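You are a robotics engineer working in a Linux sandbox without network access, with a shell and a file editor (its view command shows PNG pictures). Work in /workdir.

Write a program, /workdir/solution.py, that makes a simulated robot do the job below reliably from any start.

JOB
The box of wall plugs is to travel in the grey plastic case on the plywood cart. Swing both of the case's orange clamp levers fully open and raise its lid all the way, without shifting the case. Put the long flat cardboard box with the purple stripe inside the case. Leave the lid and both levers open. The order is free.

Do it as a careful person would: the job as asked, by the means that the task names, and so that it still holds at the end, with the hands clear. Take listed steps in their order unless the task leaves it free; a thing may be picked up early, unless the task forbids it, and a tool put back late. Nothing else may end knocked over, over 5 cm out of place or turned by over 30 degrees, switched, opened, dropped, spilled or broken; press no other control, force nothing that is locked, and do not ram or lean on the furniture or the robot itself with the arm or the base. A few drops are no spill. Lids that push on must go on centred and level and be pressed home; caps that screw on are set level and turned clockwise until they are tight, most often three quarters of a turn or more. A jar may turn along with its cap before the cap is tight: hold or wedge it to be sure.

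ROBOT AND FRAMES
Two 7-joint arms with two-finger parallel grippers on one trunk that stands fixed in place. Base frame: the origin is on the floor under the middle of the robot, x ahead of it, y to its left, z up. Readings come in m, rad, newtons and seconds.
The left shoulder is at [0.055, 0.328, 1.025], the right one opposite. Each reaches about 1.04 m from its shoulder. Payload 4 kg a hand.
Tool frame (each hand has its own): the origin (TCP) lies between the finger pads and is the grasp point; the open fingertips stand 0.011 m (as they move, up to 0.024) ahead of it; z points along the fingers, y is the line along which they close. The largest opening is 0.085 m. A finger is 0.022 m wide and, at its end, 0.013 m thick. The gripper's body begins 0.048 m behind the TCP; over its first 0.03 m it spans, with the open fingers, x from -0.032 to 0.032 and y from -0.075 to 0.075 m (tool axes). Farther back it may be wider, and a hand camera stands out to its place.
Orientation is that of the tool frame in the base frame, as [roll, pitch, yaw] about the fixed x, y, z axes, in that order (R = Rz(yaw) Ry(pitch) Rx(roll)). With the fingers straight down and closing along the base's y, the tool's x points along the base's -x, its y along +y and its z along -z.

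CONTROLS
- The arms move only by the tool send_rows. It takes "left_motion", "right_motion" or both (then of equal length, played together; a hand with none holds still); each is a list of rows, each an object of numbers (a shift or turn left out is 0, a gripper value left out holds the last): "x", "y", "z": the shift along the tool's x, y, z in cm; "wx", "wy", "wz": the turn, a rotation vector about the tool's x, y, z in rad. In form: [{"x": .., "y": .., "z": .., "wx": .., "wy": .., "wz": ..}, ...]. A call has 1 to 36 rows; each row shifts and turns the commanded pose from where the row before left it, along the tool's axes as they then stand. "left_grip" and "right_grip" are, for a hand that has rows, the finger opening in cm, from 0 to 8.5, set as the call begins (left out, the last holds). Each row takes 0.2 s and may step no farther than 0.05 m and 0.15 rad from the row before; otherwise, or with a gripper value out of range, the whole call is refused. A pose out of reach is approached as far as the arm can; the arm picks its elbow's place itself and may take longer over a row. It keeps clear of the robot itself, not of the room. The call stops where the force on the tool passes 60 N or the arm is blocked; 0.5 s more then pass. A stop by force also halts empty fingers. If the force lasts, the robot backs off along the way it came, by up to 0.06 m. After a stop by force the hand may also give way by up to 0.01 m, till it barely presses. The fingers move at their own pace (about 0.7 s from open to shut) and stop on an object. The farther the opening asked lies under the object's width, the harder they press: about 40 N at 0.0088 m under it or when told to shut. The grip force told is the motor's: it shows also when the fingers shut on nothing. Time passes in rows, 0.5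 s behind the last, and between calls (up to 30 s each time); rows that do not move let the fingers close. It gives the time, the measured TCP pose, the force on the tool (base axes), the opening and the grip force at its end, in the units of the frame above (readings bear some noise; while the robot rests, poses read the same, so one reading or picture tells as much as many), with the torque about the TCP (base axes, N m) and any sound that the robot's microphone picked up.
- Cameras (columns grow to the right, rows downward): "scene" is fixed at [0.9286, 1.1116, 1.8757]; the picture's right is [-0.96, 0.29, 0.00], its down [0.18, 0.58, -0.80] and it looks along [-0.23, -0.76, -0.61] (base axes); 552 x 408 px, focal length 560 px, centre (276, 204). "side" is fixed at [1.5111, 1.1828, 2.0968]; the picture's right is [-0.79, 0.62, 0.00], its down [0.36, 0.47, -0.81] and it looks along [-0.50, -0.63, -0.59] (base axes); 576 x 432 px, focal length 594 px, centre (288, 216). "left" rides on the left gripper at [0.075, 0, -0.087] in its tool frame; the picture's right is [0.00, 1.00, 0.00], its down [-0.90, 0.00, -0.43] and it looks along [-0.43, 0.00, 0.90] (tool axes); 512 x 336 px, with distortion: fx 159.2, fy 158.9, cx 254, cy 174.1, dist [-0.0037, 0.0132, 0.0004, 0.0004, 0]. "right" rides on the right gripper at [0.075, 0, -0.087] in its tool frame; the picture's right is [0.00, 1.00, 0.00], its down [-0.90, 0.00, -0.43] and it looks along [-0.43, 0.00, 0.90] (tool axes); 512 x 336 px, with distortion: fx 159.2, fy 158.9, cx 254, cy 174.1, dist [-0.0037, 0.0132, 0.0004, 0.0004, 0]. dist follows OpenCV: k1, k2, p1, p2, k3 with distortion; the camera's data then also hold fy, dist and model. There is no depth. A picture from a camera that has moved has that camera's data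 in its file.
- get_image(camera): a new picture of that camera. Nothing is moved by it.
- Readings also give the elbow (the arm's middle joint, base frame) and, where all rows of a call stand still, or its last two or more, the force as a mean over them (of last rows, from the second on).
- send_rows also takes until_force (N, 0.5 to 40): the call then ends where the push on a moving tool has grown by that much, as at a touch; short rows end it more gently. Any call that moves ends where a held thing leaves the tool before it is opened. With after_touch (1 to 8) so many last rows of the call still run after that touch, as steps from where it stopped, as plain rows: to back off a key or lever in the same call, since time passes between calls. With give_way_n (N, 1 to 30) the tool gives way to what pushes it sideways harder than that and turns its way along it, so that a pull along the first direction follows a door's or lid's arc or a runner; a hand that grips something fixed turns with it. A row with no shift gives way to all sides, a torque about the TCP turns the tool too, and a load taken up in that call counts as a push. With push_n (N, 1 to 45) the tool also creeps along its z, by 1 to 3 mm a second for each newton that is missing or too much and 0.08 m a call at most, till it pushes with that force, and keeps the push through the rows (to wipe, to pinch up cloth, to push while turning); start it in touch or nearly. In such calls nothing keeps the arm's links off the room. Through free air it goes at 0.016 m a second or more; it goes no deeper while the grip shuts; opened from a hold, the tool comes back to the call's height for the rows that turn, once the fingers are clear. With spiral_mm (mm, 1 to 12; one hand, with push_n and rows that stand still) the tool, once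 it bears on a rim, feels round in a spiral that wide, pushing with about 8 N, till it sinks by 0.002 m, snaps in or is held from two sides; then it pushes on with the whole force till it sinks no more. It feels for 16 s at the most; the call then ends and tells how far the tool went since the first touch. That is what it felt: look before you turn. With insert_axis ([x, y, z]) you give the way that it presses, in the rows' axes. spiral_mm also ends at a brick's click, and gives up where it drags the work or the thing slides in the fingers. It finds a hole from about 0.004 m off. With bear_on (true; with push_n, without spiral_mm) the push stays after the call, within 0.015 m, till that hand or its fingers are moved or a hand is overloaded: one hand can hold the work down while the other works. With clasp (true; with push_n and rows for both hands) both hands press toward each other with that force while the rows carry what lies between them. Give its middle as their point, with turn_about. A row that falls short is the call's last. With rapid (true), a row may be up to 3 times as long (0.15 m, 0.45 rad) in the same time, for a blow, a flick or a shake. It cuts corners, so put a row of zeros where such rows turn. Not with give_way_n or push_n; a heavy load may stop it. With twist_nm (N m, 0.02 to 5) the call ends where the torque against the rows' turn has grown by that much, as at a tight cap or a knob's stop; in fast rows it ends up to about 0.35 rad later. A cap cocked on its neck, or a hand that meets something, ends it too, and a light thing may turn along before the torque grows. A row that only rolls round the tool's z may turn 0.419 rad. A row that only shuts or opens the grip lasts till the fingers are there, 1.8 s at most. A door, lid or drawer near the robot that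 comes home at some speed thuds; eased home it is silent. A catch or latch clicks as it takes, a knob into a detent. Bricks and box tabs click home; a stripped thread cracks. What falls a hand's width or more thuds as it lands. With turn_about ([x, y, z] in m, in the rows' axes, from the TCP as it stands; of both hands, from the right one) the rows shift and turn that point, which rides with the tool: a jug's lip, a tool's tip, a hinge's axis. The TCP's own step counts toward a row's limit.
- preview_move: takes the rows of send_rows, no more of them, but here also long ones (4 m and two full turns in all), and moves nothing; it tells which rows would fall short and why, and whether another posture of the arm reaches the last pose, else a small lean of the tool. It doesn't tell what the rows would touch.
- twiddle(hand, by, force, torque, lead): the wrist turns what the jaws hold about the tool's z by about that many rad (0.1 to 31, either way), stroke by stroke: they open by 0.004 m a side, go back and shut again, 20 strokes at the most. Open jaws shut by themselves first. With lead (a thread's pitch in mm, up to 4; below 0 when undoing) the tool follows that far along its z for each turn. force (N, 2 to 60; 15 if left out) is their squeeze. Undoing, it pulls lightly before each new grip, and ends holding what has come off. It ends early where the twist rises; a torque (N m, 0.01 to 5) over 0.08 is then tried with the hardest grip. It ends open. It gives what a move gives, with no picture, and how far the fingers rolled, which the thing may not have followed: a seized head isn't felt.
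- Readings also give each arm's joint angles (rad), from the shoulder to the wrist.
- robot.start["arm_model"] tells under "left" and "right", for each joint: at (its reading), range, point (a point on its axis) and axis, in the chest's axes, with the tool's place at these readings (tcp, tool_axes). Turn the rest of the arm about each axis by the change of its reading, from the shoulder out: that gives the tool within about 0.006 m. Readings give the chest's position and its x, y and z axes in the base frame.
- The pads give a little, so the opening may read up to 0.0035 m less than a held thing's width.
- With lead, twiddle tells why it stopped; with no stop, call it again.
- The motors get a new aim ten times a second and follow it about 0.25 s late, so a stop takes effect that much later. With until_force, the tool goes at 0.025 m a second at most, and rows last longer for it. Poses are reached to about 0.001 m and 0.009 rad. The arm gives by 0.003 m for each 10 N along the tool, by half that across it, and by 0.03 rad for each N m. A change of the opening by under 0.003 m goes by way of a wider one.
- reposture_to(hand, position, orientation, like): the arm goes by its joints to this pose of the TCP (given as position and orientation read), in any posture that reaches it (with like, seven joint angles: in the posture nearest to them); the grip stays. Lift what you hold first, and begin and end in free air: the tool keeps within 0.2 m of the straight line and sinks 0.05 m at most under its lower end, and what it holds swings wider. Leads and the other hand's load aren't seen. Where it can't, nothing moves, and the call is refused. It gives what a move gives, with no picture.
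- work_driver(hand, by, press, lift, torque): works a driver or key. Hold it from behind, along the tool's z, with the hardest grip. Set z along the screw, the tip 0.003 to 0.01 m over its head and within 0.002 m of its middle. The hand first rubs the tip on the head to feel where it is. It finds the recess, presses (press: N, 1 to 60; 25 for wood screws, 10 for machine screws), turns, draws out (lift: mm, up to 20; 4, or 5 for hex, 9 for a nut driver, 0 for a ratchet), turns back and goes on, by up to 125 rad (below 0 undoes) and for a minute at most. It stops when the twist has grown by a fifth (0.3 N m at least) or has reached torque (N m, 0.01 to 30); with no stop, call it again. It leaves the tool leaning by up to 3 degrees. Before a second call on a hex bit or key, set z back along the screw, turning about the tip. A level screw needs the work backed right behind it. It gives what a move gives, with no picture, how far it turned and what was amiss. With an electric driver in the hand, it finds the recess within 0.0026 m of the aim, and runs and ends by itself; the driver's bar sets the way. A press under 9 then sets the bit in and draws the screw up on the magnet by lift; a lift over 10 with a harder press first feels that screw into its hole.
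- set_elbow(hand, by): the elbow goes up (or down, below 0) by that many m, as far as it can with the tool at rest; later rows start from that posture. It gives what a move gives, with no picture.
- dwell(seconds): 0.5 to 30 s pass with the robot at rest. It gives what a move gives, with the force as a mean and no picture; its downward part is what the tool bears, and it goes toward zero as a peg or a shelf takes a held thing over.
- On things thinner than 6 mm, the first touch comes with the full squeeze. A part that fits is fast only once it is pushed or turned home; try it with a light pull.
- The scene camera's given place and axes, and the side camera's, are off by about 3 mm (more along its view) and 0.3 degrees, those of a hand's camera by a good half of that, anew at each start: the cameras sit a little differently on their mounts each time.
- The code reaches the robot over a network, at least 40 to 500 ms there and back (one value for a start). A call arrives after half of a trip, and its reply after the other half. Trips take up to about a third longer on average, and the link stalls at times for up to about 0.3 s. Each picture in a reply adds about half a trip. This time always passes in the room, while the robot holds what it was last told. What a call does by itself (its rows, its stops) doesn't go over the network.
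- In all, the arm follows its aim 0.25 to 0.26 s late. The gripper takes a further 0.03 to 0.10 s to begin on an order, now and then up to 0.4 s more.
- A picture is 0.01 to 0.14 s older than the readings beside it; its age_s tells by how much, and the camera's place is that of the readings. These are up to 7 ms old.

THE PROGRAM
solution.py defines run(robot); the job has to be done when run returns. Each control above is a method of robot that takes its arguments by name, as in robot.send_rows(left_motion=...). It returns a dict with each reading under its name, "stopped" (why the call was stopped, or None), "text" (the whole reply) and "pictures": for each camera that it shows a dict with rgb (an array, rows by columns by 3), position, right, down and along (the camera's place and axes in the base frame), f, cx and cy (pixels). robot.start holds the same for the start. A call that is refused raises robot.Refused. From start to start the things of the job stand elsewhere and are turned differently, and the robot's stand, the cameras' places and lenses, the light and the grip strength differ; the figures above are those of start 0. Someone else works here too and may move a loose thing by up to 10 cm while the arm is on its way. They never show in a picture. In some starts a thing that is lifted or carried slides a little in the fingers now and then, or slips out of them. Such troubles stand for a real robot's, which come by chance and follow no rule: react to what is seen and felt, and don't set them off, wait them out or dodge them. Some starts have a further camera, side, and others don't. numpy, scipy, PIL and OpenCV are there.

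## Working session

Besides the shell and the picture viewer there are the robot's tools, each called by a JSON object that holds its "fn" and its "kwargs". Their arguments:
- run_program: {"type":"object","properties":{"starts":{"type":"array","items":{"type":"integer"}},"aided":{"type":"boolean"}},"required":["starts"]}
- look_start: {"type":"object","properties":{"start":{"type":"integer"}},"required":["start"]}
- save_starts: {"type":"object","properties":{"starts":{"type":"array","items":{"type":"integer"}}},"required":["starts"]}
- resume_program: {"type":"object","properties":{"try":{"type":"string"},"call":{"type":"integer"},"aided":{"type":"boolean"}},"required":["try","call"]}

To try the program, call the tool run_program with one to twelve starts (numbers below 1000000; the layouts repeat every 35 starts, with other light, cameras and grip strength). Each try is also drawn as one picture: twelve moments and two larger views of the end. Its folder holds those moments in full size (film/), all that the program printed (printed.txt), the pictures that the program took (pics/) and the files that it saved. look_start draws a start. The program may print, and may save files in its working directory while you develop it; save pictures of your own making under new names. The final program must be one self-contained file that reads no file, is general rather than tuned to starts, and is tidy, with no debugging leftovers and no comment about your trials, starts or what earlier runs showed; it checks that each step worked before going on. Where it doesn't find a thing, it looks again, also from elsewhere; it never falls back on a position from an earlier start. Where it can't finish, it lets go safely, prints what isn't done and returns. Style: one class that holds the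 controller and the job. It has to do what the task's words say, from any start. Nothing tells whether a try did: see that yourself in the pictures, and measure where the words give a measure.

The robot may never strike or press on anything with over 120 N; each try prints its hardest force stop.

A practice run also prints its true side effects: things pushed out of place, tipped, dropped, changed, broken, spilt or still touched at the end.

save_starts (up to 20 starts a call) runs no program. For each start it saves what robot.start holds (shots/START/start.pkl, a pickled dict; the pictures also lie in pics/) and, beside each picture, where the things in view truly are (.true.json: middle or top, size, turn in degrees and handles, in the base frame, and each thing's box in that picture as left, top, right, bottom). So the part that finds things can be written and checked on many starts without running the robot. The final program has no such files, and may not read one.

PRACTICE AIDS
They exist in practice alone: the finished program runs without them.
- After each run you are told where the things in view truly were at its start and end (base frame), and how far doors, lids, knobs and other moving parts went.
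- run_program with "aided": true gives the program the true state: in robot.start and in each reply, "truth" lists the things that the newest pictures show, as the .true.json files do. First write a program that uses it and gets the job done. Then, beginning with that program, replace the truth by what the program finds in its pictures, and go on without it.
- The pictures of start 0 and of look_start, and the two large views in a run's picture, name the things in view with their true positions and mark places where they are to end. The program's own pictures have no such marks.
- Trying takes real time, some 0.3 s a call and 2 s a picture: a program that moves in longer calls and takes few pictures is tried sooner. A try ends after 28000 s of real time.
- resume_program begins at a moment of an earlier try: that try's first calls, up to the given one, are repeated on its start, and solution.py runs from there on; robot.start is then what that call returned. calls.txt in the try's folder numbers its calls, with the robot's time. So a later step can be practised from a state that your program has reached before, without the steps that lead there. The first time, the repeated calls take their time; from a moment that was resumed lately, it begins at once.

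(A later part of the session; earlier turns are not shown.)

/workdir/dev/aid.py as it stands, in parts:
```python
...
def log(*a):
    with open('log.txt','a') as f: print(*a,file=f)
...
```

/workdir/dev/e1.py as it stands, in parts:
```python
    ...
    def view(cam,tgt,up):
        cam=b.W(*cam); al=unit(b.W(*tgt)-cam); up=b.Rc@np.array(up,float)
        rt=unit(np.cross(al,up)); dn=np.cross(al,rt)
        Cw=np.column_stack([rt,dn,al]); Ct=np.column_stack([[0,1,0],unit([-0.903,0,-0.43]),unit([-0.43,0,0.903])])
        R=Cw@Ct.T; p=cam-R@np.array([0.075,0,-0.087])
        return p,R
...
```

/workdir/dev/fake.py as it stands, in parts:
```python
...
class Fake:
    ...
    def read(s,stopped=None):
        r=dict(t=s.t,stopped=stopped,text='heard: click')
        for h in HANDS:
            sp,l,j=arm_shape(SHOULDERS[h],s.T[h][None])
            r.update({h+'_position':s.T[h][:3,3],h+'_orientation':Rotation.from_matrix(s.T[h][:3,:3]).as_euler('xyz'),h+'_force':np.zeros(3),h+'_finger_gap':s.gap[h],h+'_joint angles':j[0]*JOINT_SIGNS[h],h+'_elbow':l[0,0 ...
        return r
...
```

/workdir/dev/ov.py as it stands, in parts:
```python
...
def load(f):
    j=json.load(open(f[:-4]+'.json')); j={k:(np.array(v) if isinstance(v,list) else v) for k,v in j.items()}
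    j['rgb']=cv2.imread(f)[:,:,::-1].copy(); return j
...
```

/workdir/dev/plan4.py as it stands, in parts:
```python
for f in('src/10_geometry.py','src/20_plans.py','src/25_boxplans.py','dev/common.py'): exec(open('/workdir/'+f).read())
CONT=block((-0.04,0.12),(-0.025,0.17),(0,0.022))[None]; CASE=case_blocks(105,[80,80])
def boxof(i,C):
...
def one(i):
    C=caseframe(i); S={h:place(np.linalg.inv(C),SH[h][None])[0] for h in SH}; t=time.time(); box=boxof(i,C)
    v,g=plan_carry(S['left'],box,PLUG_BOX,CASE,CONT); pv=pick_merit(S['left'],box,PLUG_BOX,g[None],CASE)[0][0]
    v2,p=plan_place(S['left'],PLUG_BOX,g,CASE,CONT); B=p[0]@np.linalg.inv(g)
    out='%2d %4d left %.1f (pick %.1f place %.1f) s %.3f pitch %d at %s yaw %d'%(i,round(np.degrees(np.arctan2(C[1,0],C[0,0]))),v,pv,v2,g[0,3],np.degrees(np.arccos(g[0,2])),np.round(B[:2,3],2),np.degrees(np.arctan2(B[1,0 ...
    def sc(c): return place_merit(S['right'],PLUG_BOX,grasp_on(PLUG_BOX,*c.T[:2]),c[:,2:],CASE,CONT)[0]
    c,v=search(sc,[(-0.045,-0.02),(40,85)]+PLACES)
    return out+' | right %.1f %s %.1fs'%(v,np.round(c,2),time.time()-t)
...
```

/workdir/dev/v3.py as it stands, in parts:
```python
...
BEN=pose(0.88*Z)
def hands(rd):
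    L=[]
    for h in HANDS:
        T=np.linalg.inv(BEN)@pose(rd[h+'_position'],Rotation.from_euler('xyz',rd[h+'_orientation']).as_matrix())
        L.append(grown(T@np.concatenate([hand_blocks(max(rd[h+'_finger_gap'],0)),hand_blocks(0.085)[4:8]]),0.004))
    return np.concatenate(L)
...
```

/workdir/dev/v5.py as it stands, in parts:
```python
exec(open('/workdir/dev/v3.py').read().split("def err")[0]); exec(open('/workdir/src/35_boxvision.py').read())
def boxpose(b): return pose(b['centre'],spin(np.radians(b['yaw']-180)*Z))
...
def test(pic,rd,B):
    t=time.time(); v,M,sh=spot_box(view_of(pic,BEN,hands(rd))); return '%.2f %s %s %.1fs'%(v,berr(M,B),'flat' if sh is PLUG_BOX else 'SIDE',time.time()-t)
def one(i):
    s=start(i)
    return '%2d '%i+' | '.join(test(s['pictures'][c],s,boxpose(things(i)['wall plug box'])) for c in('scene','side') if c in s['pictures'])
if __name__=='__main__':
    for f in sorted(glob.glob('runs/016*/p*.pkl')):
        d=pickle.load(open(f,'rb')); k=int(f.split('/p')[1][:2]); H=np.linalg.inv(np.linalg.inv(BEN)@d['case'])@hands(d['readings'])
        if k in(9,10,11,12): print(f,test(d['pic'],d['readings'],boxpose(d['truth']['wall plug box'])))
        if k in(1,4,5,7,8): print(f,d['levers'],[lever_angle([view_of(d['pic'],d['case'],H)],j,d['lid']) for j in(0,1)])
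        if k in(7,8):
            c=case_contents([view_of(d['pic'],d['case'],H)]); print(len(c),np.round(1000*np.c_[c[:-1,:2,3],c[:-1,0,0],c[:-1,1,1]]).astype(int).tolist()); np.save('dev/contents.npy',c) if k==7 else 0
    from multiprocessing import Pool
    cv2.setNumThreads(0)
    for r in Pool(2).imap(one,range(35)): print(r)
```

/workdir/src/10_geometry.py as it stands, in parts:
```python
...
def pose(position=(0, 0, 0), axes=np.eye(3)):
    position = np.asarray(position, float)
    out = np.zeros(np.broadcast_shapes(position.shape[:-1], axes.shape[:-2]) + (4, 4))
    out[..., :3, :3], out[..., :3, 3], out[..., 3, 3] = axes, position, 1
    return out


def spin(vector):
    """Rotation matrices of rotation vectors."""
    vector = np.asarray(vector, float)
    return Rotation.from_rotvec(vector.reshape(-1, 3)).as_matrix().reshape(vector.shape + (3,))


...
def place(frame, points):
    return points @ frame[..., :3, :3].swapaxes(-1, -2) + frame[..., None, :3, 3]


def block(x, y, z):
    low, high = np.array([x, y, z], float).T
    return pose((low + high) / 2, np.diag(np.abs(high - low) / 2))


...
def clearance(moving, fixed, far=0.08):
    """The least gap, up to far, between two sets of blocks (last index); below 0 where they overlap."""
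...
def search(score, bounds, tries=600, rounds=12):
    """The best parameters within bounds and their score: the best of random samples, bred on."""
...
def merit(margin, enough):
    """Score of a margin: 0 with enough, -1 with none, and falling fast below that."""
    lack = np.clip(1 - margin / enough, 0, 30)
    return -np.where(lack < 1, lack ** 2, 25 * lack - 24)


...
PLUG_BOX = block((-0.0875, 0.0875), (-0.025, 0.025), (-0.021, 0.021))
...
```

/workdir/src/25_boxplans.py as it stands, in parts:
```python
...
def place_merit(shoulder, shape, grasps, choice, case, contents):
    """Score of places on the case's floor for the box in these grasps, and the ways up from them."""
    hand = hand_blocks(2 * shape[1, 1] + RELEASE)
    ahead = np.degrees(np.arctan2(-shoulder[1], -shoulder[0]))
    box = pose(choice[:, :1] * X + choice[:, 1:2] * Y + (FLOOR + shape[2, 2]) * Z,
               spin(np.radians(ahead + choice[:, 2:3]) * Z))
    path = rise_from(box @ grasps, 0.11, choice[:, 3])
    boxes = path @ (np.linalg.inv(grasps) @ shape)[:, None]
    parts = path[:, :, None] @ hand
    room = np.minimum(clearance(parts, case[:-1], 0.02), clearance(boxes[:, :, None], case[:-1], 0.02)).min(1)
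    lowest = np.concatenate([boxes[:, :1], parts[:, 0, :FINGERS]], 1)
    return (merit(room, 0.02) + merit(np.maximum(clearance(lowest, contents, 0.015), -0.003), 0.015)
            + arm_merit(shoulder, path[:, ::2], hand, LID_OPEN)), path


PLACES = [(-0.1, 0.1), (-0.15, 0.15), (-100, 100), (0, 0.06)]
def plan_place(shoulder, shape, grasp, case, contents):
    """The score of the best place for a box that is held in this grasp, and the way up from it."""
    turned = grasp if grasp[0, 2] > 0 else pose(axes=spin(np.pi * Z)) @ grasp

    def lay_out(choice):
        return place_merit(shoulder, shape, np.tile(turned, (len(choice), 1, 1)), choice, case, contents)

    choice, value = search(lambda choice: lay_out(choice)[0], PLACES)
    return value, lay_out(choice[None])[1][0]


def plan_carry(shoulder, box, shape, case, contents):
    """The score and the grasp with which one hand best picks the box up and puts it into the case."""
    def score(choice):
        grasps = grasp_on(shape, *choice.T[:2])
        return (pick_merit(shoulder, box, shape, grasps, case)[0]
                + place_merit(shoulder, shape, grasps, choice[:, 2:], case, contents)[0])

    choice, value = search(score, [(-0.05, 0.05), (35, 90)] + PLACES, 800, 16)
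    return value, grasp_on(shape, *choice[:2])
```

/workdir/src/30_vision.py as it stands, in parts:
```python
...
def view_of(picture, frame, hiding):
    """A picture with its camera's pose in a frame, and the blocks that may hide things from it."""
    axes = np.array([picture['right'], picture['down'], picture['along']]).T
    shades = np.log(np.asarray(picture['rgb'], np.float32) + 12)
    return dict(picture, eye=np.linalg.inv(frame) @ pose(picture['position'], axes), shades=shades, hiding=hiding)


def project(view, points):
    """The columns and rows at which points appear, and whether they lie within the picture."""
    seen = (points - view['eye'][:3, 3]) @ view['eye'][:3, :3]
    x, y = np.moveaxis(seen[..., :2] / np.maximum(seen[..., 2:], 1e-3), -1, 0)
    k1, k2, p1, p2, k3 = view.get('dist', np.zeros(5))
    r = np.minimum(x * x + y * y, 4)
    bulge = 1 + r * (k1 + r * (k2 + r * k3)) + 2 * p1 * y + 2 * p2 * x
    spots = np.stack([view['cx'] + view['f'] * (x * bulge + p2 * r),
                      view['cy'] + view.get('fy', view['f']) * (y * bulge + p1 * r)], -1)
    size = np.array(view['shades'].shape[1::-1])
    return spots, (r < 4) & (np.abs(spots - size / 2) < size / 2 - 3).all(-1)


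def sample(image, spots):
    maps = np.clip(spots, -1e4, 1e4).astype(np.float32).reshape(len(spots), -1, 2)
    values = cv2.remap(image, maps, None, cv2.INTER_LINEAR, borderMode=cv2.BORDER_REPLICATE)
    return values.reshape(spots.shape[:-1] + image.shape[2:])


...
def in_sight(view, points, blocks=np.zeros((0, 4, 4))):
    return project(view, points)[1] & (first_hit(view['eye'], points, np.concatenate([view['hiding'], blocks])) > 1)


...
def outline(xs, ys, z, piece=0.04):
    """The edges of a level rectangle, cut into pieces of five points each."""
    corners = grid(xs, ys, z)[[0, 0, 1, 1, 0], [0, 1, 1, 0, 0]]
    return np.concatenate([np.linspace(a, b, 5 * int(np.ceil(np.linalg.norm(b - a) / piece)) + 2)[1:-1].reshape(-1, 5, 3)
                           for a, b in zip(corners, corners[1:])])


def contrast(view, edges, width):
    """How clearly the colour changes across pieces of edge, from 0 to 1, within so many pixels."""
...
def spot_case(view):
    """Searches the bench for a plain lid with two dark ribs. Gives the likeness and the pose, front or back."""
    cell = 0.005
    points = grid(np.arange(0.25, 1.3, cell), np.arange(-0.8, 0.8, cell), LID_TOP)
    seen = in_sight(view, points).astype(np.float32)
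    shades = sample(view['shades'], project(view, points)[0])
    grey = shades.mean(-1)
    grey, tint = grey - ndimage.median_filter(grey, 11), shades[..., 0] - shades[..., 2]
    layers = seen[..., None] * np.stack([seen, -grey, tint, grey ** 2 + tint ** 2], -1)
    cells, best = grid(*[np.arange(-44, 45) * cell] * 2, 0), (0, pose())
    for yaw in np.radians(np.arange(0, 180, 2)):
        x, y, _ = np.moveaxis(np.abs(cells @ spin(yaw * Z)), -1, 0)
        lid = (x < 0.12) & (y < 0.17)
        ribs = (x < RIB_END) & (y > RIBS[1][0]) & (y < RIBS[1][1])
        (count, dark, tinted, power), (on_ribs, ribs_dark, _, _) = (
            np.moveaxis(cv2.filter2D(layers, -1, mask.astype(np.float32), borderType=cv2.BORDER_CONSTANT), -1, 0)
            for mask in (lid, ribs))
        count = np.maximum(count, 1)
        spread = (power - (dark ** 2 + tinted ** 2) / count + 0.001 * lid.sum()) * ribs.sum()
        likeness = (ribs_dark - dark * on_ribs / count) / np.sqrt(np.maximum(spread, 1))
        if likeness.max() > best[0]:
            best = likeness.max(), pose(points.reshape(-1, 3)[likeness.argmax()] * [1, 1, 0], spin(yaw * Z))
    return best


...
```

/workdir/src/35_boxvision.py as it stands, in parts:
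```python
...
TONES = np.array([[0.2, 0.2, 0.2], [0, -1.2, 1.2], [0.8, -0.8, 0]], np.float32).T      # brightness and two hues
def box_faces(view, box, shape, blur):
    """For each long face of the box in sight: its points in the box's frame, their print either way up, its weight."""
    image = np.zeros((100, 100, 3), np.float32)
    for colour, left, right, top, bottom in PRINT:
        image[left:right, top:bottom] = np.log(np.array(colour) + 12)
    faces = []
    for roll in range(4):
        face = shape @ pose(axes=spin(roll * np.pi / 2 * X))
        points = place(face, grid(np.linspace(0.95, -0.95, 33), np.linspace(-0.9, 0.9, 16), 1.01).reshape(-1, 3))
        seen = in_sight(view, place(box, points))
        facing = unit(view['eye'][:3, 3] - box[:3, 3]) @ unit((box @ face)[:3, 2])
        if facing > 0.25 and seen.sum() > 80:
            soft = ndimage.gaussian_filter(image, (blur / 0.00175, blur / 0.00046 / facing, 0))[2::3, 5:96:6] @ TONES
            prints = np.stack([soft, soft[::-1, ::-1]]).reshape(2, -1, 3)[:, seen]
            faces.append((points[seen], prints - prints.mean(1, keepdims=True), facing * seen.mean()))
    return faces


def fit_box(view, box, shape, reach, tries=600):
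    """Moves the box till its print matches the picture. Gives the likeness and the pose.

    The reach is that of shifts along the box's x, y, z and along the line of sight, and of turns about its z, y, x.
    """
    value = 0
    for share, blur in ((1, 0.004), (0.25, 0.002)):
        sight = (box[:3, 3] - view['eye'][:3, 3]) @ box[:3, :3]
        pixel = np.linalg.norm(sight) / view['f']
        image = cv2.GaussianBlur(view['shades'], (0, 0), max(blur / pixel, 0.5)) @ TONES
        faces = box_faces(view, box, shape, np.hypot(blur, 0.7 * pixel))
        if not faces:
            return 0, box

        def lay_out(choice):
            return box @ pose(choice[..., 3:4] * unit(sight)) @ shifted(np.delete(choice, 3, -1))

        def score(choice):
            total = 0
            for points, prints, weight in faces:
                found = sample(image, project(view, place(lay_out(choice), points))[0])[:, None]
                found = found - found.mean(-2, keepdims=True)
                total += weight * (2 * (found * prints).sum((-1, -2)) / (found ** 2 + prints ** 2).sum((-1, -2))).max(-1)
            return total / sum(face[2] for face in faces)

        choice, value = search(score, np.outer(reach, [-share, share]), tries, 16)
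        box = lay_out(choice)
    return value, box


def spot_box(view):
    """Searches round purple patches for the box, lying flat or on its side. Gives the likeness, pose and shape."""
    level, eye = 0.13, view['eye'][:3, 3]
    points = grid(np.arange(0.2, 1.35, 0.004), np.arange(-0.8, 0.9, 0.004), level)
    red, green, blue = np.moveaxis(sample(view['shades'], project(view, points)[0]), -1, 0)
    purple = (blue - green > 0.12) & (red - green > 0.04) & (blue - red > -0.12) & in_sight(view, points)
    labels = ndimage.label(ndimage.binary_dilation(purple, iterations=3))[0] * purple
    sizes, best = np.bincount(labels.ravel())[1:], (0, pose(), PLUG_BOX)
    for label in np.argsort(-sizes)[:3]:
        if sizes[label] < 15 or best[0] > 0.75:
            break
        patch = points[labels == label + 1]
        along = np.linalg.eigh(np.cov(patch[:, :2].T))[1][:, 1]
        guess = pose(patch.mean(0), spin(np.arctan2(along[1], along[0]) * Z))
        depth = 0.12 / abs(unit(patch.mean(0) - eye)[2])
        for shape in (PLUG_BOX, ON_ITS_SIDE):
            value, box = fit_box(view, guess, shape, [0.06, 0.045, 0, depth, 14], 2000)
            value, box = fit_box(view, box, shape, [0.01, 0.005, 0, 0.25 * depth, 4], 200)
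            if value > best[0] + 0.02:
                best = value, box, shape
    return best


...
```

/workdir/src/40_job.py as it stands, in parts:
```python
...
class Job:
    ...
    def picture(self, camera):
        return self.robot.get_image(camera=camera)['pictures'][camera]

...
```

```bash
cd /workdir && pkill -f v5.py; python3 - <<'E'
p='/workdir/src/35_boxvision.py'; s=open(p).read()
s=s.replace("""    purple = (blue - green > 0.12) & (red - green > 0.04) & (blue - red > -0.12) & in_sight(view, points)
""","""    purple = (blue - green > 0.12) & (red - green > 0.04) & (blue - red > -0.12)
    purple[purple] = in_sight(view, points[purple])
""")
s=s.replace("np.linspace(0.95, -0.95, 33), np.linspace(-0.9, 0.9, 16)","np.linspace(0.95, -0.95, 20), np.linspace(-0.89, 0.91, 11)").replace("[2::3, 5:96:6]","[2::5, 5:96:9]").replace("seen.sum() > 80","seen.mean() > 0.2")
open(p,'w').write(s)
p='/workdir/src/30_vision.py'; s=open(p).read()
a=s.index("def project"); b=s.index("def sample")
s=s[:a]+'''def project(view, points):
    """The columns and rows at which points appear, and whether they lie within the picture."""
    offsets = (points - view['eye'][:3, 3]).reshape(-1, 3)
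    x, y, depth = (view['eye'][:3, :3].T @ offsets.T).reshape((3,) + points.shape[:-1]).astype(np.float32)
    x, y = x / np.maximum(depth, 1e-3), y / np.maximum(depth, 1e-3)
    k1, k2, p1, p2, k3 = np.float32(view.get('dist', np.zeros(5)))
    r = np.minimum(x * x + y * y, 4)
    bulge = 1 + r * (k1 + r * (k2 + r * k3)) + 2 * p1 * y + 2 * p2 * x
    column = view['cx'] + view['f'] * (x * bulge + p2 * r)
    row = view['cy'] + view.get('fy', view['f']) * (y * bulge + p1 * r)
    rows, columns, _ = view['shades'].shape
    return np.stack([column, row], -1), (r < 4) & (column > 2) & (row > 2) & (column < columns - 3) & (row < rows - 3)


'''+s[b:]
s=s.replace("    cell = 0.005\n","    cell = 0.0065\n").replace("np.arange(-44, 45)","np.arange(-33, 34)").replace("np.arange(0, 180, 2)","np.arange(0, 180, 3)").replace("median_filter(grey, 11)","median_filter(grey, 9)")
open(p,'w').write(s)
p='/workdir/dev/v5.py'; s=open(p).read()
a=s.index("if __name__")
s=s[:a]+'''if __name__=='__main__':
    cv2.setNumThreads(0)
    for f in sorted(glob.glob('runs/016*/p*_left.pkl')):
        d=pickle.load(open(f,'rb')); k=int(f.split('/p')[1][:2]); B=boxpose(d['truth']['wall plug box'])
        if k in(9,10): print(f,test(d['pic'],d['readings'],B))
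        if k in(11,12):
            v=view_of(d['pic'],BEN,hands(d['readings'])); g=np.linalg.inv(BEN)@B@pose([0.012,0,0.004],spin(0.15*Y)); t=time.time()
            q,M=fit_box(v,g,PLUG_BOX,[0.03,0.003,0.015,0,2,25]); q,M=fit_box(v,M,PLUG_BOX,[0.01,0.003,0.006,0,2,8]); E=np.linalg.inv(B)@BEN@M
            print(f,'%.2f'%q,np.round(1000*E[:3,3],1),np.round(np.degrees(Rotation.from_matrix(E[:3,:3]).as_rotvec()),1),time.time()-t)
    for i in range(35): print(one(i),flush=True)
'''
open(p,'w').write(s)
E
timeout 500 python3 dev/v5.py
```

```text
runs/016_start3/p09_left.pkl 0.96 [  2.0  -0.3  -0.9  -0.1] flat 2.9s
runs/016_start3/p10_left.pkl 0.93 [  1.4  -0.5  -2.7  -0.2] flat 2.4s
runs/016_start3/p11_left.pkl 0.92 [  6.8  -3.2 -11.9] [-0.1 -6.2  1.1] 1.0462901592254639
runs/016_start3/p12_left.pkl 0.72 [ 31.7  -3.4 -12.8] [-0.2 16.9 -2.3] 1.3121085166931152
runs/016_start32/p09_left.pkl 0.97 [  3.3   2.3  -5.9  -0.1] flat 2.7s
runs/016_start32/p10_left.pkl 0.94 [  1.7   1.7  -6.9  -0.4] flat 1.9s
runs/016_start32/p11_left.pkl 0.91 [  6.3  -0.4 -16.3] [-0.1 -4.1  0.5] 0.6502997875213623
runs/016_start32/p12_left.pkl 0.75 [ 31.1  -0.6 -19.7] [-0.2 17.7 -2.2] 0.6826646327972412
 0 0.89 [  5.3 -17.9 -10.5   0.1] flat 5.2s | 0.84 [-15.8 -16.8 -16.8   0.2] flat 6.1s
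 1 0.94 [ -1.1  30.9 -23.9  -0.1] flat 6.0s | 0.91 [-25.4  62.7 -48.3   0.2] flat 5.9s
 2 0.92 [ -5.6  25.3 -20.8  -1.0] flat 5.5s | 0.96 [-16.6  -0.3 -24.1   0.2] flat 3.5s
 3 0.92 [ 10.3  17.7 -26.5  -0.4] flat 5.8s | 0.94 [-40.7  62.7 -51.0   0.3] flat 6.8s
 4 0.93 [ 18.9  38.7 -28.6   0.4] flat 6.7s | 0.94 [-19.2  31.3 -38.5  -0.1] flat 7.6s
 5 0.78 [-50.4 -57.5 -150.8   0.3] flat 6.3s | 0.96 [-32.3  22.2 -38.3   0.1] flat 7.0s
 6 0.74 [ -4.1  -5.1 -16.7  -0.0] flat 6.4s | 0.89 [ 13.9 -17.5 -22.7  -0.2] flat 6.4s
 7 0.94 [ -3.5  27.8 -27.5   0.1] flat 6.7s | 0.92 [ 33.1 -11.7 -47.9   0.0] flat 3.3s
 8 0.95 [-35.7  16.4 -25.1  -0.1] flat 6.1s | 0.94 [-19.3  -7.5 -18.8   0.3] flat 4.7s
 9 0.79 [ -3.1 -12.5 -29.7   0.1] flat 5.8s | 0.95 [ -8.4  23.9 -22.4  -0.2] flat 6.0s
10 0.85 [ -0.2  -4.5  -9.3   0.2] flat 6.5s | 0.89 [  8.5  -8.4  -7.3   0.0] flat 6.2s
11 0.89 [ -3.6  -8.6  -6.1  -0.1] flat 5.6s | 0.89 [ 22.4  47.8 -22.7   0.3] flat 6.1s
12 0.94 [-35.2  46.4 -55.2   0.0] flat 7.1s | 0.92 [-32.5 -15.6 -46.0   0.1] SIDE 5.1s
13 0.94 [ -7.9  17.6 -21.2   0.1] flat 5.8s | 0.94 [ -7.7  43.2 -47.8   0.1] flat 5.8s
14 0.90 [ -6.6  33.7 -26.0  -0.1] flat 6.0s | 0.94 [-19.9  38.1 -38.4  -0.1] flat 5.9s
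15 0.92 [ 18.6  32.1 -25.4   0.2] flat 7.1s | 0.93 [ 10.2  48.8 -39.5   0.4] flat 7.7s
16 0.95 [-15.2   2.0 -34.8   0.4] flat 4.6s | 0.78 [ -4.1 -10.1 -20.3   0.3] flat 7.8s
17 0.95 [ -8.7  22.1 -32.0   0.4] flat 7.4s | 0.88 [  8.3  39.5 -24.6   0.6] flat 8.3s
18 0.92 [  3.9  33.4 -20.0  -0.5] flat 6.9s | 0.93 [-56.0  77.0 -56.9   0.4] flat 7.3s
19 0.77 [107.6 -55.5 -154.9  -0.9] flat 7.2s | 0.91 [-36.6  63.5 -56.4  -0.5] flat 7.1s
20 0.90 [  7.3  -9.8  -9.8  -0.2] flat 7.6s | 0.94 [ -9.6   2.6 -22.6   0.3] flat 4.0s
21 0.89 [ 14.6  42.6 -18.2   0.1] flat 6.9s | 0.93 [ 15.7  23.7 -20.1  -0.3] flat 7.5s
22 0.93 [  1.5  28.5 -18.3   0.7] flat 7.4s | 0.96 [-18.0   5.8 -18.1   0.0] flat 4.5s
23 0.92 [  8.9  41.7 -43.7  -0.4] flat 7.3s | 0.93 [ -2.5  34.3 -32.1  -0.3] flat 8.5s
24 0.86 [ -0.7 -12.2  -9.9   0.1] flat 7.9s | 0.79 [-18.1  -9.9 -21.0  -0.0] flat 7.3s
25 0.93 [-18.0  -9.1 -42.9  -0.2] flat 4.1s | 0.90 [-46.7  51.3 -51.9  -0.4] flat 7.5s
26 0.91 [ -0.4  33.4 -15.1   0.0] flat 6.6s | 0.96 [-14.0  19.8 -29.4   0.0] flat 7.3s
27 0.95 [-21.9  -1.8 -33.2  -0.1] flat 3.5s | 0.83 [ -1.2  -4.0 -16.1  -0.0] flat 6.5s
28 0.96 [-11.7  36.0 -28.5   0.4] flat 6.8s | 0.83 [-15.8 -13.8 -31.8   0.2] flat 7.3s
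29 0.95 [ -3.2  35.2 -34.8   0.0] flat 6.5s | 0.95 [-14.9  25.7 -40.1  -0.1] flat 6.8s
30 0.92 [-10.5 -10.9 -31.0   0.4] flat 4.9s | 0.92 [-31.7   4.4 -38.0   0.3] flat 3.0s
31 0.94 [ 28.0 -19.1 -63.0  -0.3] flat 3.2s | 0.93 [ -9.9  43.5 -45.1  -0.4] flat 6.5s
32 0.84 [ 11.7  -5.1 -11.8  -0.1] flat 6.6s | 0.94 [-20.4  16.0 -28.8   0.0] flat 6.4s
33 0.75 [ 36.9 -48.3 -137.1  -0.1] flat 6.8s | 0.93 [-13.9 -11.7 -36.2   0.2] flat 2.8s
34 0.88 [  5.5  -8.7  -7.1  -0.1] flat 6.4s | 0.92 [-17.9 -10.9 -20.6   0.4] flat 4.1s
```

```bash
cd /workdir && python3 - <<'E'
p='/workdir/src/35_boxvision.py'; s=open(p).read()
s=s.replace("""        image[left:right, top:bottom] = np.log(np.array(colour) + 12)
""","""        image[left:right, top:bottom] = TONES.T @ np.log((np.array(colour) + 12) / (np.array(BACKGROUND) + 12))
""")
s=s.replace("soft = ndimage.gaussian_filter(image, (blur / 0.00175, blur / 0.00046 / facing, 0))[2::5, 5:96:9] @ TONES","soft = ndimage.gaussian_filter(image, (blur / 0.00175, blur / 0.00046 / facing, 0), mode='constant')[2::5, 5:96:9]")
s=s.replace("TONES = ","BACKGROUND = (140, 110, 75)\nTONES = ")
s=s.replace("""            return 0, box

""","""            return 0, box
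        edges = outline(shape[0, 0] * np.array([-1, 1]), shape[1, 1] * np.array([-1, 1]), shape[2, 2], 0.02)
        edges = edges[in_sight(view, place(box, edges)).all(-1)]

""")
a=s.index("        def score(choice):"); b=s.index("def spot_box")
s=s[:a]+'''        def likeness(choice):
            total = 0
            for points, prints, weight in faces:
                found = sample(image, project(view, place(lay_out(choice), points))[0])[:, None]
                found = found - found.mean(-2, keepdims=True)
                total += weight * (2 * (found * prints).sum((-1, -2)) / (found ** 2 + prints ** 2).sum((-1, -2))).max(-1)
            return total / sum(face[2] for face in faces)

        def score(choice):
            if share == 1 or len(edges) < 4:
                return likeness(choice)
            return likeness(choice) + 0.5 * contrast(view, place(lay_out(choice)[:, None], edges), 1.2).mean(-1)

        choice, _ = search(score, np.outer(reach, [-share, share]), tries, 16)
        value, box = likeness(choice[None])[0], lay_out(choice)
    return value, box


'''+s[b:]
open(p,'w').write(s)
E
sed -i 's/for i in range(35): print/for i in (0,1,5,6,9,12,16,19,24,33): print/' dev/v5.py; timeout 500 python3 dev/v5.py
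```

```text
runs/016_start3/p09_left.pkl 0.97 [  0.5  -0.5   0.9   0.1] flat 4.4s
runs/016_start3/p10_left.pkl 0.94 [  0.9  -0.7   0.1  -0.2] flat 3.6s
runs/016_start3/p11_left.pkl 0.92 [ 5.9 -3.3 -9.8] [-0.  -4.4  1. ] 1.261544942855835
runs/016_start3/p12_left.pkl 0.70 [32.6 -3.6 -9.7] [-0.3 16.8 -2.6] 1.29557204246521
runs/016_start32/p09_left.pkl 0.97 [  0.9   1.3  -2.1  -0.4] flat 4.0s
runs/016_start32/p10_left.pkl 0.94 [  1.6   1.4  -6.2  -0.3] flat 2.7s
runs/016_start32/p11_left.pkl 0.83 [15.4  0.3 -8.2] [-0.1 10.7 -1. ] 1.0027520656585693
runs/016_start32/p12_left.pkl 0.73 [ 35.9  -0.3 -10.1] [-0.2 23.4 -2.5] 1.5573461055755615
 0 0.92 [  3.9 -12.2  -3.7   0.0] flat 6.4s | 0.87 [-10.2  -8.9  -7.0   0.5] flat 7.9s
 1 0.92 [ -0.0  19.0 -16.1  -0.0] flat 8.1s | 0.88 [-10.3  20.4 -11.2   0.8] flat 6.9s
 5 0.80 [ -7.6 -14.1 -21.2  -0.5] SIDE 6.6s | 0.95 [-11.6   5.3  -9.5   0.2] flat 7.4s
 6 0.79 [ -3.9  -4.1 -14.2  -0.1] flat 7.5s | 0.91 [  4.7  -4.5  -2.8  -0.4] flat 5.1s
 9 0.83 [  0.4  -7.8 -19.5   0.2] flat 6.0s | 0.94 [ -2.1   9.9  -8.6   0.3] flat 6.6s
12 0.94 [-12.2  16.2 -21.6   0.4] flat 6.9s | 0.95 [ -4.6  -1.6  -6.9  -0.0] flat 6.0s
16 0.91 [ -4.4  -1.6 -22.1   0.7] flat 5.6s | 0.83 [ -3.2  -5.5  -8.2   0.3] flat 6.8s
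19 0.83 [  0.3  -0.3   0.5   0.5] flat 8.1s | 0.89 [ -8.3  17.4  -9.9  -0.0] flat 7.6s
24 0.90 [ -2.3  -8.0  -4.4   0.3] flat 7.2s | 0.85 [ -7.5  -2.8  -9.4   0.1] flat 8.5s
33 0.84 [  1.5  -1.0  -4.0   0.1] flat 7.6s | 0.95 [ -3.2  -5.4  -6.5   0.4] flat 4.3s
```

```bash
cd /workdir && cat > dev/v6.py <<'E'
exec(open('/workdir/dev/v5.py').read().split("if __name__")[0])
ims=[]
for f in('016_start3/p11_left','016_start3/p12_left','016_start32/p12_left'):
    d=pickle.load(open(f'runs/{f}.pkl','rb')); B=np.linalg.inv(BEN)@boxpose(d['truth']['wall plug box']); v=view_of(d['pic'],BEN,hands(d['readings']))
    im=cv2.resize(d['pic']['rgb'][60:336,150:360,::-1],None,fx=2.4,fy=2.4,interpolation=cv2.INTER_CUBIC)
    def dot(P,c):
        for q in project(v,place(B,P.reshape(-1,3)))[0]: cv2.circle(im,tuple(int(a) for a in np.round(((q-[150,60]+.5)*2.4-.5))),1,c,-1)
    for P,_,w in box_faces(v,B,PLUG_BOX,0.002): dot(P,(0,255,0))
    e=outline((-.0875,.0875),(-.025,.025),0.021,0.02); dot(e,(255,0,0)); dot(e[in_sight(v,place(B,e)).all(-1)],(0,0,255))
    ims.append(im)
cv2.imwrite('view/a.png',np.hstack(ims))
E
python3 dev/v6.py
```

```text
(no output)
```

View /workdir/view/a.png

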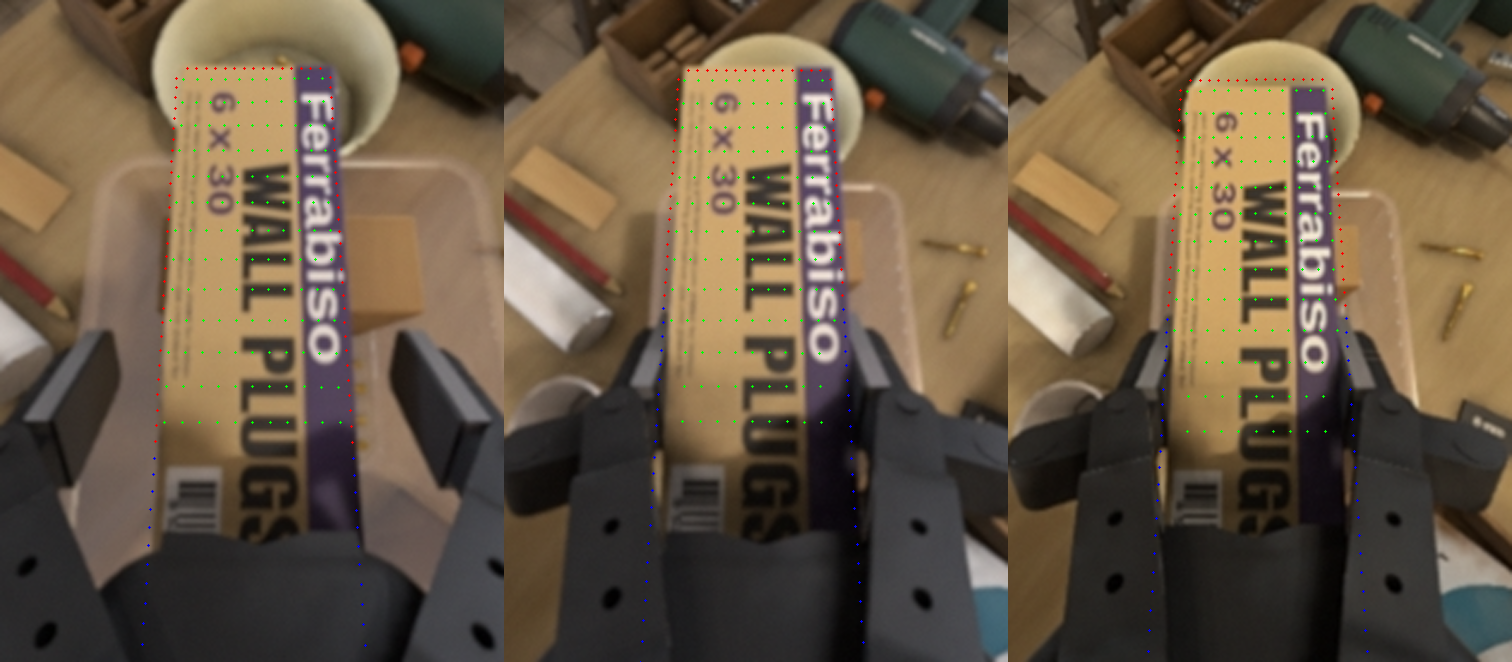

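```bash
cd /workdir && cat > dev/v7.py <<'E'
exec(open('/workdir/dev/v5.py').read().split("if __name__")[0])
def e(B,M):
    E=np.linalg.inv(B)@M; return '%s %s'%(np.round(1000*E[:3,3],1),np.round(np.degrees(Rotation.from_matrix(E[:3,:3]).as_rotvec()),1))
for f in('016_start3/p11_left','016_start3/p12_left','016_start32/p12_left'):
    d=pickle.load(open(f'runs/{f}.pkl','rb')); B=np.linalg.inv(BEN)@boxpose(d['truth']['wall plug box']); v=view_of(d['pic'],BEN,hands(d['readings']))
    print(f)
    for g,r in((pose(),[1e-5]*6),(pose(),[0.005,0.003,0.005,0,2,4]),(pose(),[0.02,0.003,0.012,0,2,15]),(pose([0.012,0,0.004],spin(0.15*Y)),[0.02,0.003,0.012,0,2,15]),(pose([-0.01,0,-0.008],spin(-0.15*Y)),[0.02,0.003,0.012,0,2,15])):
        q,M=fit_box(v,B@g,PLUG_BOX,r); print('  %.2f'%q,e(B,M))
E
python3 dev/v7.py
```

```text
016_start3/p11_left
  0.91 [ 0. -0.  0.] [ 0. -0. -0.]
  0.91 [ 2.3 -1.2 -0.8] [0.  0.4 0. ]
  0.91 [ 0.9 -1.1  0.7] [ 0.   0.6 -0. ]
  0.87 [16.2 -2.6 -5.6] [-0.1  8.5 -1.1]
  0.94 [ 1.4 -1.3  0. ] [-0.   0.2  0.3]
016_start3/p12_left
  0.86 [ 0. -0. -0.] [ 0. -0. -0.]
  0.87 [ 4.8 -1.5 -2.8] [-0.   0.4 -0.2]
  0.87 [ 4.4 -1.6 -2.3] [-0.   0.4 -0. ]
  0.81 [23.6 -3.3 -5.4] [-0.1 13.5 -1.3]
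  0.87 [ 4.3 -1.5 -1.4] [-0.   1.1 -0.1]
016_start32/p12_left
  0.84 [ 0.  0. -0.] [-0.  0.  0.]
  0.86 [ 5.3  0.6 -6.3] [-0.   3.  -0.6]
  0.89 [ 9.6  0.5 -9.1] [ 0.   4.4 -0.1]
  0.82 [22.1  0.3 -7.6] [-0.2 15.9 -1.6]
  0.88 [ 9.2  0.5 -7.1] [ 0.   5.7 -0.1]
```

```bash
cd /workdir && python3 - <<'E'
p='/workdir/src/25_boxplans.py'; s=open(p).read()
s=s.replace("""merit(room, 0.02) + merit(np.maximum(clearance(lowest, contents, 0.015), -0.003), 0.015)
""","""merit(room, 0.018) + 0.5 * merit(clearance(lowest, contents, 0.012), 0.012)
""")
s=s.replace("choice, value = search(lambda choice: lay_out(choice)[0], PLACES)","choice, value = search(lambda choice: lay_out(choice)[0], PLACES, 1000, 16)")
s=s.replace("PLACES, 800, 16)","PLACES, 1500, 24)")
open(p,'w').write(s)
p='/workdir/dev/plan4.py'; s=open(p).read()
s=s.replace("CONT=block((-0.04,0.12),(-0.025,0.17),(0,0.022))[None]","CONT=np.load('/workdir/dev/contents.npy')").replace("(40,85)]+PLACES)","(40,85)]+PLACES,1000,16)")
open(p,'w').write(s)
E
OMP_NUM_THREADS=1 timeout 500 python3 dev/plan4.py
```

```text
 0  136 left -1.2 (pick -0.7 place -0.4) s -0.019 pitch 53 at [-0.02 -0.1 ] yaw -156 | right -0.6 [ -0.03  52.    -0.04  -0.09 -18.57   0.06] 4.2s
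 1 -125 left -0.8 (pick -0.6 place -0.2) s -0.006 pitch 56 at [-0.02 -0.07] yaw 154 | right -0.0 [-0.02 76.65 -0.02 -0.08  6.65  0.01] 4.1s
 2  -41 left -7.9 (pick -1.3 place -6.4) s 0.033 pitch 47 at [-0.05 -0.08] yaw 67 | right -0.0 [-0.04 85.   -0.05 -0.06 41.37  0.  ] 5.5s
 3 -135 left -1.2 (pick -1.0 place -0.2) s -0.017 pitch 56 at [-0.02 -0.07] yaw 153 | right -0.0 [-0.02 80.24 -0.01 -0.08  6.73  0.01] 4.5s
 4 -138 left -1.4 (pick -1.1 place -0.3) s -0.027 pitch 56 at [-0.02 -0.07] yaw 152 | right -0.0 [-0.02 79.38 -0.01 -0.08  6.44  0.03] 3.4s
 5   43 left -1.8 (pick -0.6 place -1.1) s -0.004 pitch 50 at [-0.05 -0.06] yaw -85 | right -2.3 [ -0.03  64.74  -0.06   0.07 -74.63   0.02] 4.9s
 6  142 left -2.8 (pick -1.1 place -1.7) s -0.026 pitch 51 at [-0.02 -0.1 ] yaw -156 | right -1.7 [ -0.03  48.17  -0.04  -0.09 -10.44   0.04] 4.3s
 7 -144 left -2.0 (pick -1.5 place -0.5) s -0.034 pitch 55 at [-0.02 -0.06] yaw 150 | right -0.0 [-0.03 85.   -0.01 -0.08  6.55  0.05] 5.1s
 8  -41 left -20.4 (pick -2.0 place -18.1) s 0.040 pitch 40 at [-0.02 -0.1 ] yaw 49 | right -0.0 [-0.04 82.33 -0.05 -0.07 46.69  0.  ] 4.1s
 9   44 left -1.6 (pick -0.7 place -0.9) s 0.009 pitch 48 at [-0.04 -0.08] yaw -83 | right -2.6 [ -0.04  65.78  -0.06   0.07 -78.78   0.01] 5.0s
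10  135 left -1.9 (pick -0.7 place -1.2) s -0.015 pitch 53 at [-0.01 -0.08] yaw -166 | right -0.5 [ -0.03  58.81  -0.04  -0.09 -18.21   0.04] 3.7s
11  138 left -2.7 (pick -1.1 place -1.6) s -0.041 pitch 52 at [-0.03 -0.1 ] yaw -151 | right -1.9 [-0.04 65.8  -0.06  0.07 12.81  0.02] 4.5s
12  -45 left -7.3 (pick -0.8 place -6.6) s 0.025 pitch 50 at [-0.05 -0.08] yaw 72 | right -0.0 [-0.03 82.51 -0.05 -0.04 43.12  0.02] 3.8s
13  -51 left -5.8 (pick -0.6 place -5.2) s 0.001 pitch 48 at [-0.05 -0.06] yaw 88 | right -0.0 [-0.03 83.34 -0.05 -0.06 34.99  0.02] 4.9s
14 -139 left -1.2 (pick -0.9 place -0.2) s -0.019 pitch 56 at [-0.02 -0.07] yaw 153 | right -0.0 [-0.02 71.1  -0.01 -0.08  6.86  0.  ] 4.3s
15 -135 left -1.4 (pick -1.1 place -0.3) s -0.028 pitch 56 at [-0.02 -0.07] yaw 152 | right -0.0 [-0.02 85.   -0.01 -0.08  6.33  0.04] 4.5s
16   49 left -2.2 (pick -0.9 place -1.2) s -0.027 pitch 51 at [-0.05 -0.06] yaw -89 | right -1.6 [ -0.04  67.99  -0.06   0.06 -71.17   0.02] 4.6s
17  -47 left -14.7 (pick -0.7 place -14.1) s 0.010 pitch 47 at [ 0.03 -0.09] yaw 42 | right -0.0 [-0.04 85.   -0.05 -0.06 39.53  0.  ] 5.8s
18 -133 left -1.6 (pick -0.8 place -0.8) s -0.018 pitch 54 at [-0.05 -0.03] yaw 111 | right -0.0 [-0.02 80.99 -0.01 -0.08  5.26  0.04] 5.2s
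19 -135 left -1.1 (pick -0.9 place -0.3) s -0.020 pitch 55 at [-0.02 -0.07] yaw 152 | right -0.0 [-0.02 83.43 -0.01 -0.08  6.37  0.01] 4.4s
20  139 left -2.4 (pick -1.2 place -1.2) s -0.030 pitch 53 at [-0.02 -0.08] yaw -170 | right -0.1 [ -0.03  59.37  -0.02  -0.1  -29.01   0.05] 3.7s
21 -136 left -1.9 (pick -1.3 place -0.7) s -0.042 pitch 54 at [-0.02 -0.06] yaw 149 | right -0.0 [-0.02 75.95 -0.01 -0.07  5.55  0.03] 5.4s
22  -43 left -5.8 (pick -1.0 place -5.2) s 0.039 pitch 49 at [-0.06 -0.08] yaw 66 | right -0.0 [-0.04 76.24 -0.05 -0.05 40.51  0.04] 5.2s
23 -134 left -6.6 (pick -1.0 place -5.6) s 0.001 pitch 42 at [-0.05 -0.04] yaw 104 | right -0.0 [-0.02 68.23 -0.02 -0.07  4.86  0.03] 3.8s
24  134 left -0.7 (pick -0.6 place -0.1) s -0.005 pitch 55 at [-0.02 -0.1 ] yaw -156 | right -0.6 [ -0.03  52.16  -0.04  -0.09 -22.21   0.04] 3.7s
25  -44 left -19.1 (pick -1.1 place -17.5) s 0.005 pitch 41 at [ 0.04 -0.08] yaw 38 | right -0.0 [-0.04 80.42 -0.05 -0.05 45.77  0.03] 5.5s
26  -50 left -7.3 (pick -1.6 place -6.0) s 0.022 pitch 52 at [-0.05 -0.09] yaw 65 | right -0.0 [-0.04 83.32 -0.05 -0.06 36.83  0.01] 5.0s
27   41 left -8.6 (pick -1.1 place -3.1) s -0.050 pitch 57 at [-0.06  0.05] yaw -91 | right -1.8 [ -0.04  70.08  -0.06   0.07 -75.98   0.  ] 4.1s
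28  -49 left -10.2 (pick -1.2 place -9.2) s 0.040 pitch 44 at [-0.03 -0.09] yaw 57 | right -0.0 [-0.04 82.32 -0.05 -0.06 40.51  0.01] 4.5s
29 -135 left -1.4 (pick -0.9 place -0.4) s -0.015 pitch 55 at [-0.02 -0.06] yaw 148 | right -0.0 [-0.02 80.46 -0.01 -0.08  6.2   0.03] 3.8s
30   47 left -1.5 (pick -0.7 place -0.8) s 0.010 pitch 48 at [-0.04 -0.08] yaw -82 | right -2.1 [ -0.03  67.67  -0.06   0.07 -74.85   0.01] 3.7s
31 -136 left -4.2 (pick -1.0 place -3.2) s -0.039 pitch 50 at [-0.05 -0.02] yaw 113 | right -0.0 [-0.02 72.15 -0.02 -0.07  5.19  0.05] 3.8s
32   38 left -2.8 (pick -0.9 place -1.9) s -0.024 pitch 49 at [-0.05 -0.05] yaw -89 | right -2.8 [ -0.03  62.67  -0.06   0.07 -72.73   0.01] 4.1s
33  128 left -1.8 (pick -0.7 place -1.0) s -0.014 pitch 53 at [-0.01 -0.1 ] yaw -153 | right -0.6 [ -0.04  54.45  -0.04  -0.09 -23.49   0.04] 4.4s
34  142 left -1.3 (pick -0.7 place -0.5) s -0.017 pitch 53 at [-0.02 -0.07] yaw -175 | right -0.5 [ -0.02  53.24  -0.04  -0.09 -14.6    0.04] 3.7s
```

```bash
cd /workdir && ls src && cat src/25_boxplans.py | sed -n 25,90p && pgrep -fa python | head
```

```text
10_geometry.py
20_plans.py
25_boxplans.py
30_vision.py
35_boxvision.py
40_job.py
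    return value, lay_out(choice[None])[0]


def grasp_on(shape, shift, pitch):
    """Tool poses in a box's frame: shifted along its top, pitched down from its x, and closing across it."""
    axes = spin(np.radians(pitch)[..., None] * Y) @ np.array([Z, -Y, X])
    return pose(shift[..., None] * X + (shape[2, 2] - GRIP_DEPTH) * Z, axes)


def rise_from(tools, height, back):
    """Tool poses on the way up from the given ones, drawn back a little against the fingers' heading."""
    step = height * Z - back[..., None] * unit(tools[..., :3, 2] * [1, 1, 0])
    return pose(step[..., None, :] * np.array([[0], [0.5], [1]])) @ tools[..., None, :, :]


def pick_merit(shoulder, box, shape, grasps, case):
    """Score of grasps on a box where it lies, and the ways up from them."""
    hand = hand_blocks(FULL_OPENING)
    path = rise_from(box @ grasps, 0.09, np.full(len(grasps), 0.035))
    closed = clearance((grasps[:, None] @ hand_blocks(2 * shape[1, 1]))[:, 8:], shape[None], 0.01)
    room = clearance(path[:, :, None] @ hand, case, 0.015).min(1)
    return (merit(closed, 0.01) + merit(room, 0.015) - (grasps[:, 0, 3] / 0.07) ** 2
            + arm_merit(shoulder, path[:, ::2], hand, LID_OPEN)), path


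def place_merit(shoulder, shape, grasps, choice, case, contents):
    """Score of places on the case's floor for the box in these grasps, and the ways up from them."""
    hand = hand_blocks(2 * shape[1, 1] + RELEASE)
    ahead = np.degrees(np.arctan2(-shoulder[1], -shoulder[0]))
    box = pose(choice[:, :1] * X + choice[:, 1:2] * Y + (FLOOR + shape[2, 2]) * Z,
               spin(np.radians(ahead + choice[:, 2:3]) * Z))
    path = rise_from(box @ grasps, 0.11, choice[:, 3])
    boxes = path @ (np.linalg.inv(grasps) @ shape)[:, None]
    parts = path[:, :, None] @ hand
    room = np.minimum(clearance(parts, case[:-1], 0.02), clearance(boxes[:, :, None], case[:-1], 0.02)).min(1)
    lowest = np.concatenate([boxes[:, :1], parts[:, 0, :FINGERS]], 1)
    return (merit(room, 0.018) + 0.5 * merit(clearance(lowest, contents, 0.012), 0.012)
            + arm_merit(shoulder, path[:, ::2], hand, LID_OPEN)), path


PLACES = [(-0.1, 0.1), (-0.15, 0.15), (-100, 100), (0, 0.06)]


def plan_place(shoulder, shape, grasp, case, contents):
    """The score of the best place for a box that is held in this grasp, and the way up from it."""
    turned = grasp if grasp[0, 2] > 0 else pose(axes=spin(np.pi * Z)) @ grasp

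    def lay_out(choice):
        return place_merit(shoulder, shape, np.tile(turned, (len(choice), 1, 1)), choice, case, contents)

    choice, value = search(lambda choice: lay_out(choice)[0], PLACES, 1000, 16)
    return value, lay_out(choice[None])[1][0]


def plan_carry(shoulder, box, shape, case, contents):
    """The score and the grasp with which one hand best picks the box up and puts it into the case."""
    def score(choice):
        grasps = grasp_on(shape, *choice.T[:2])
        return (pick_merit(shoulder, box, shape, grasps, case)[0]
                + place_merit(shoulder, shape, grasps, choice[:, 2:], case, contents)[0])

    choice, value = search(score, [(-0.05, 0.05), (35, 90)] + PLACES, 1500, 24)
    return value, grasp_on(shape, *choice[:2])
```

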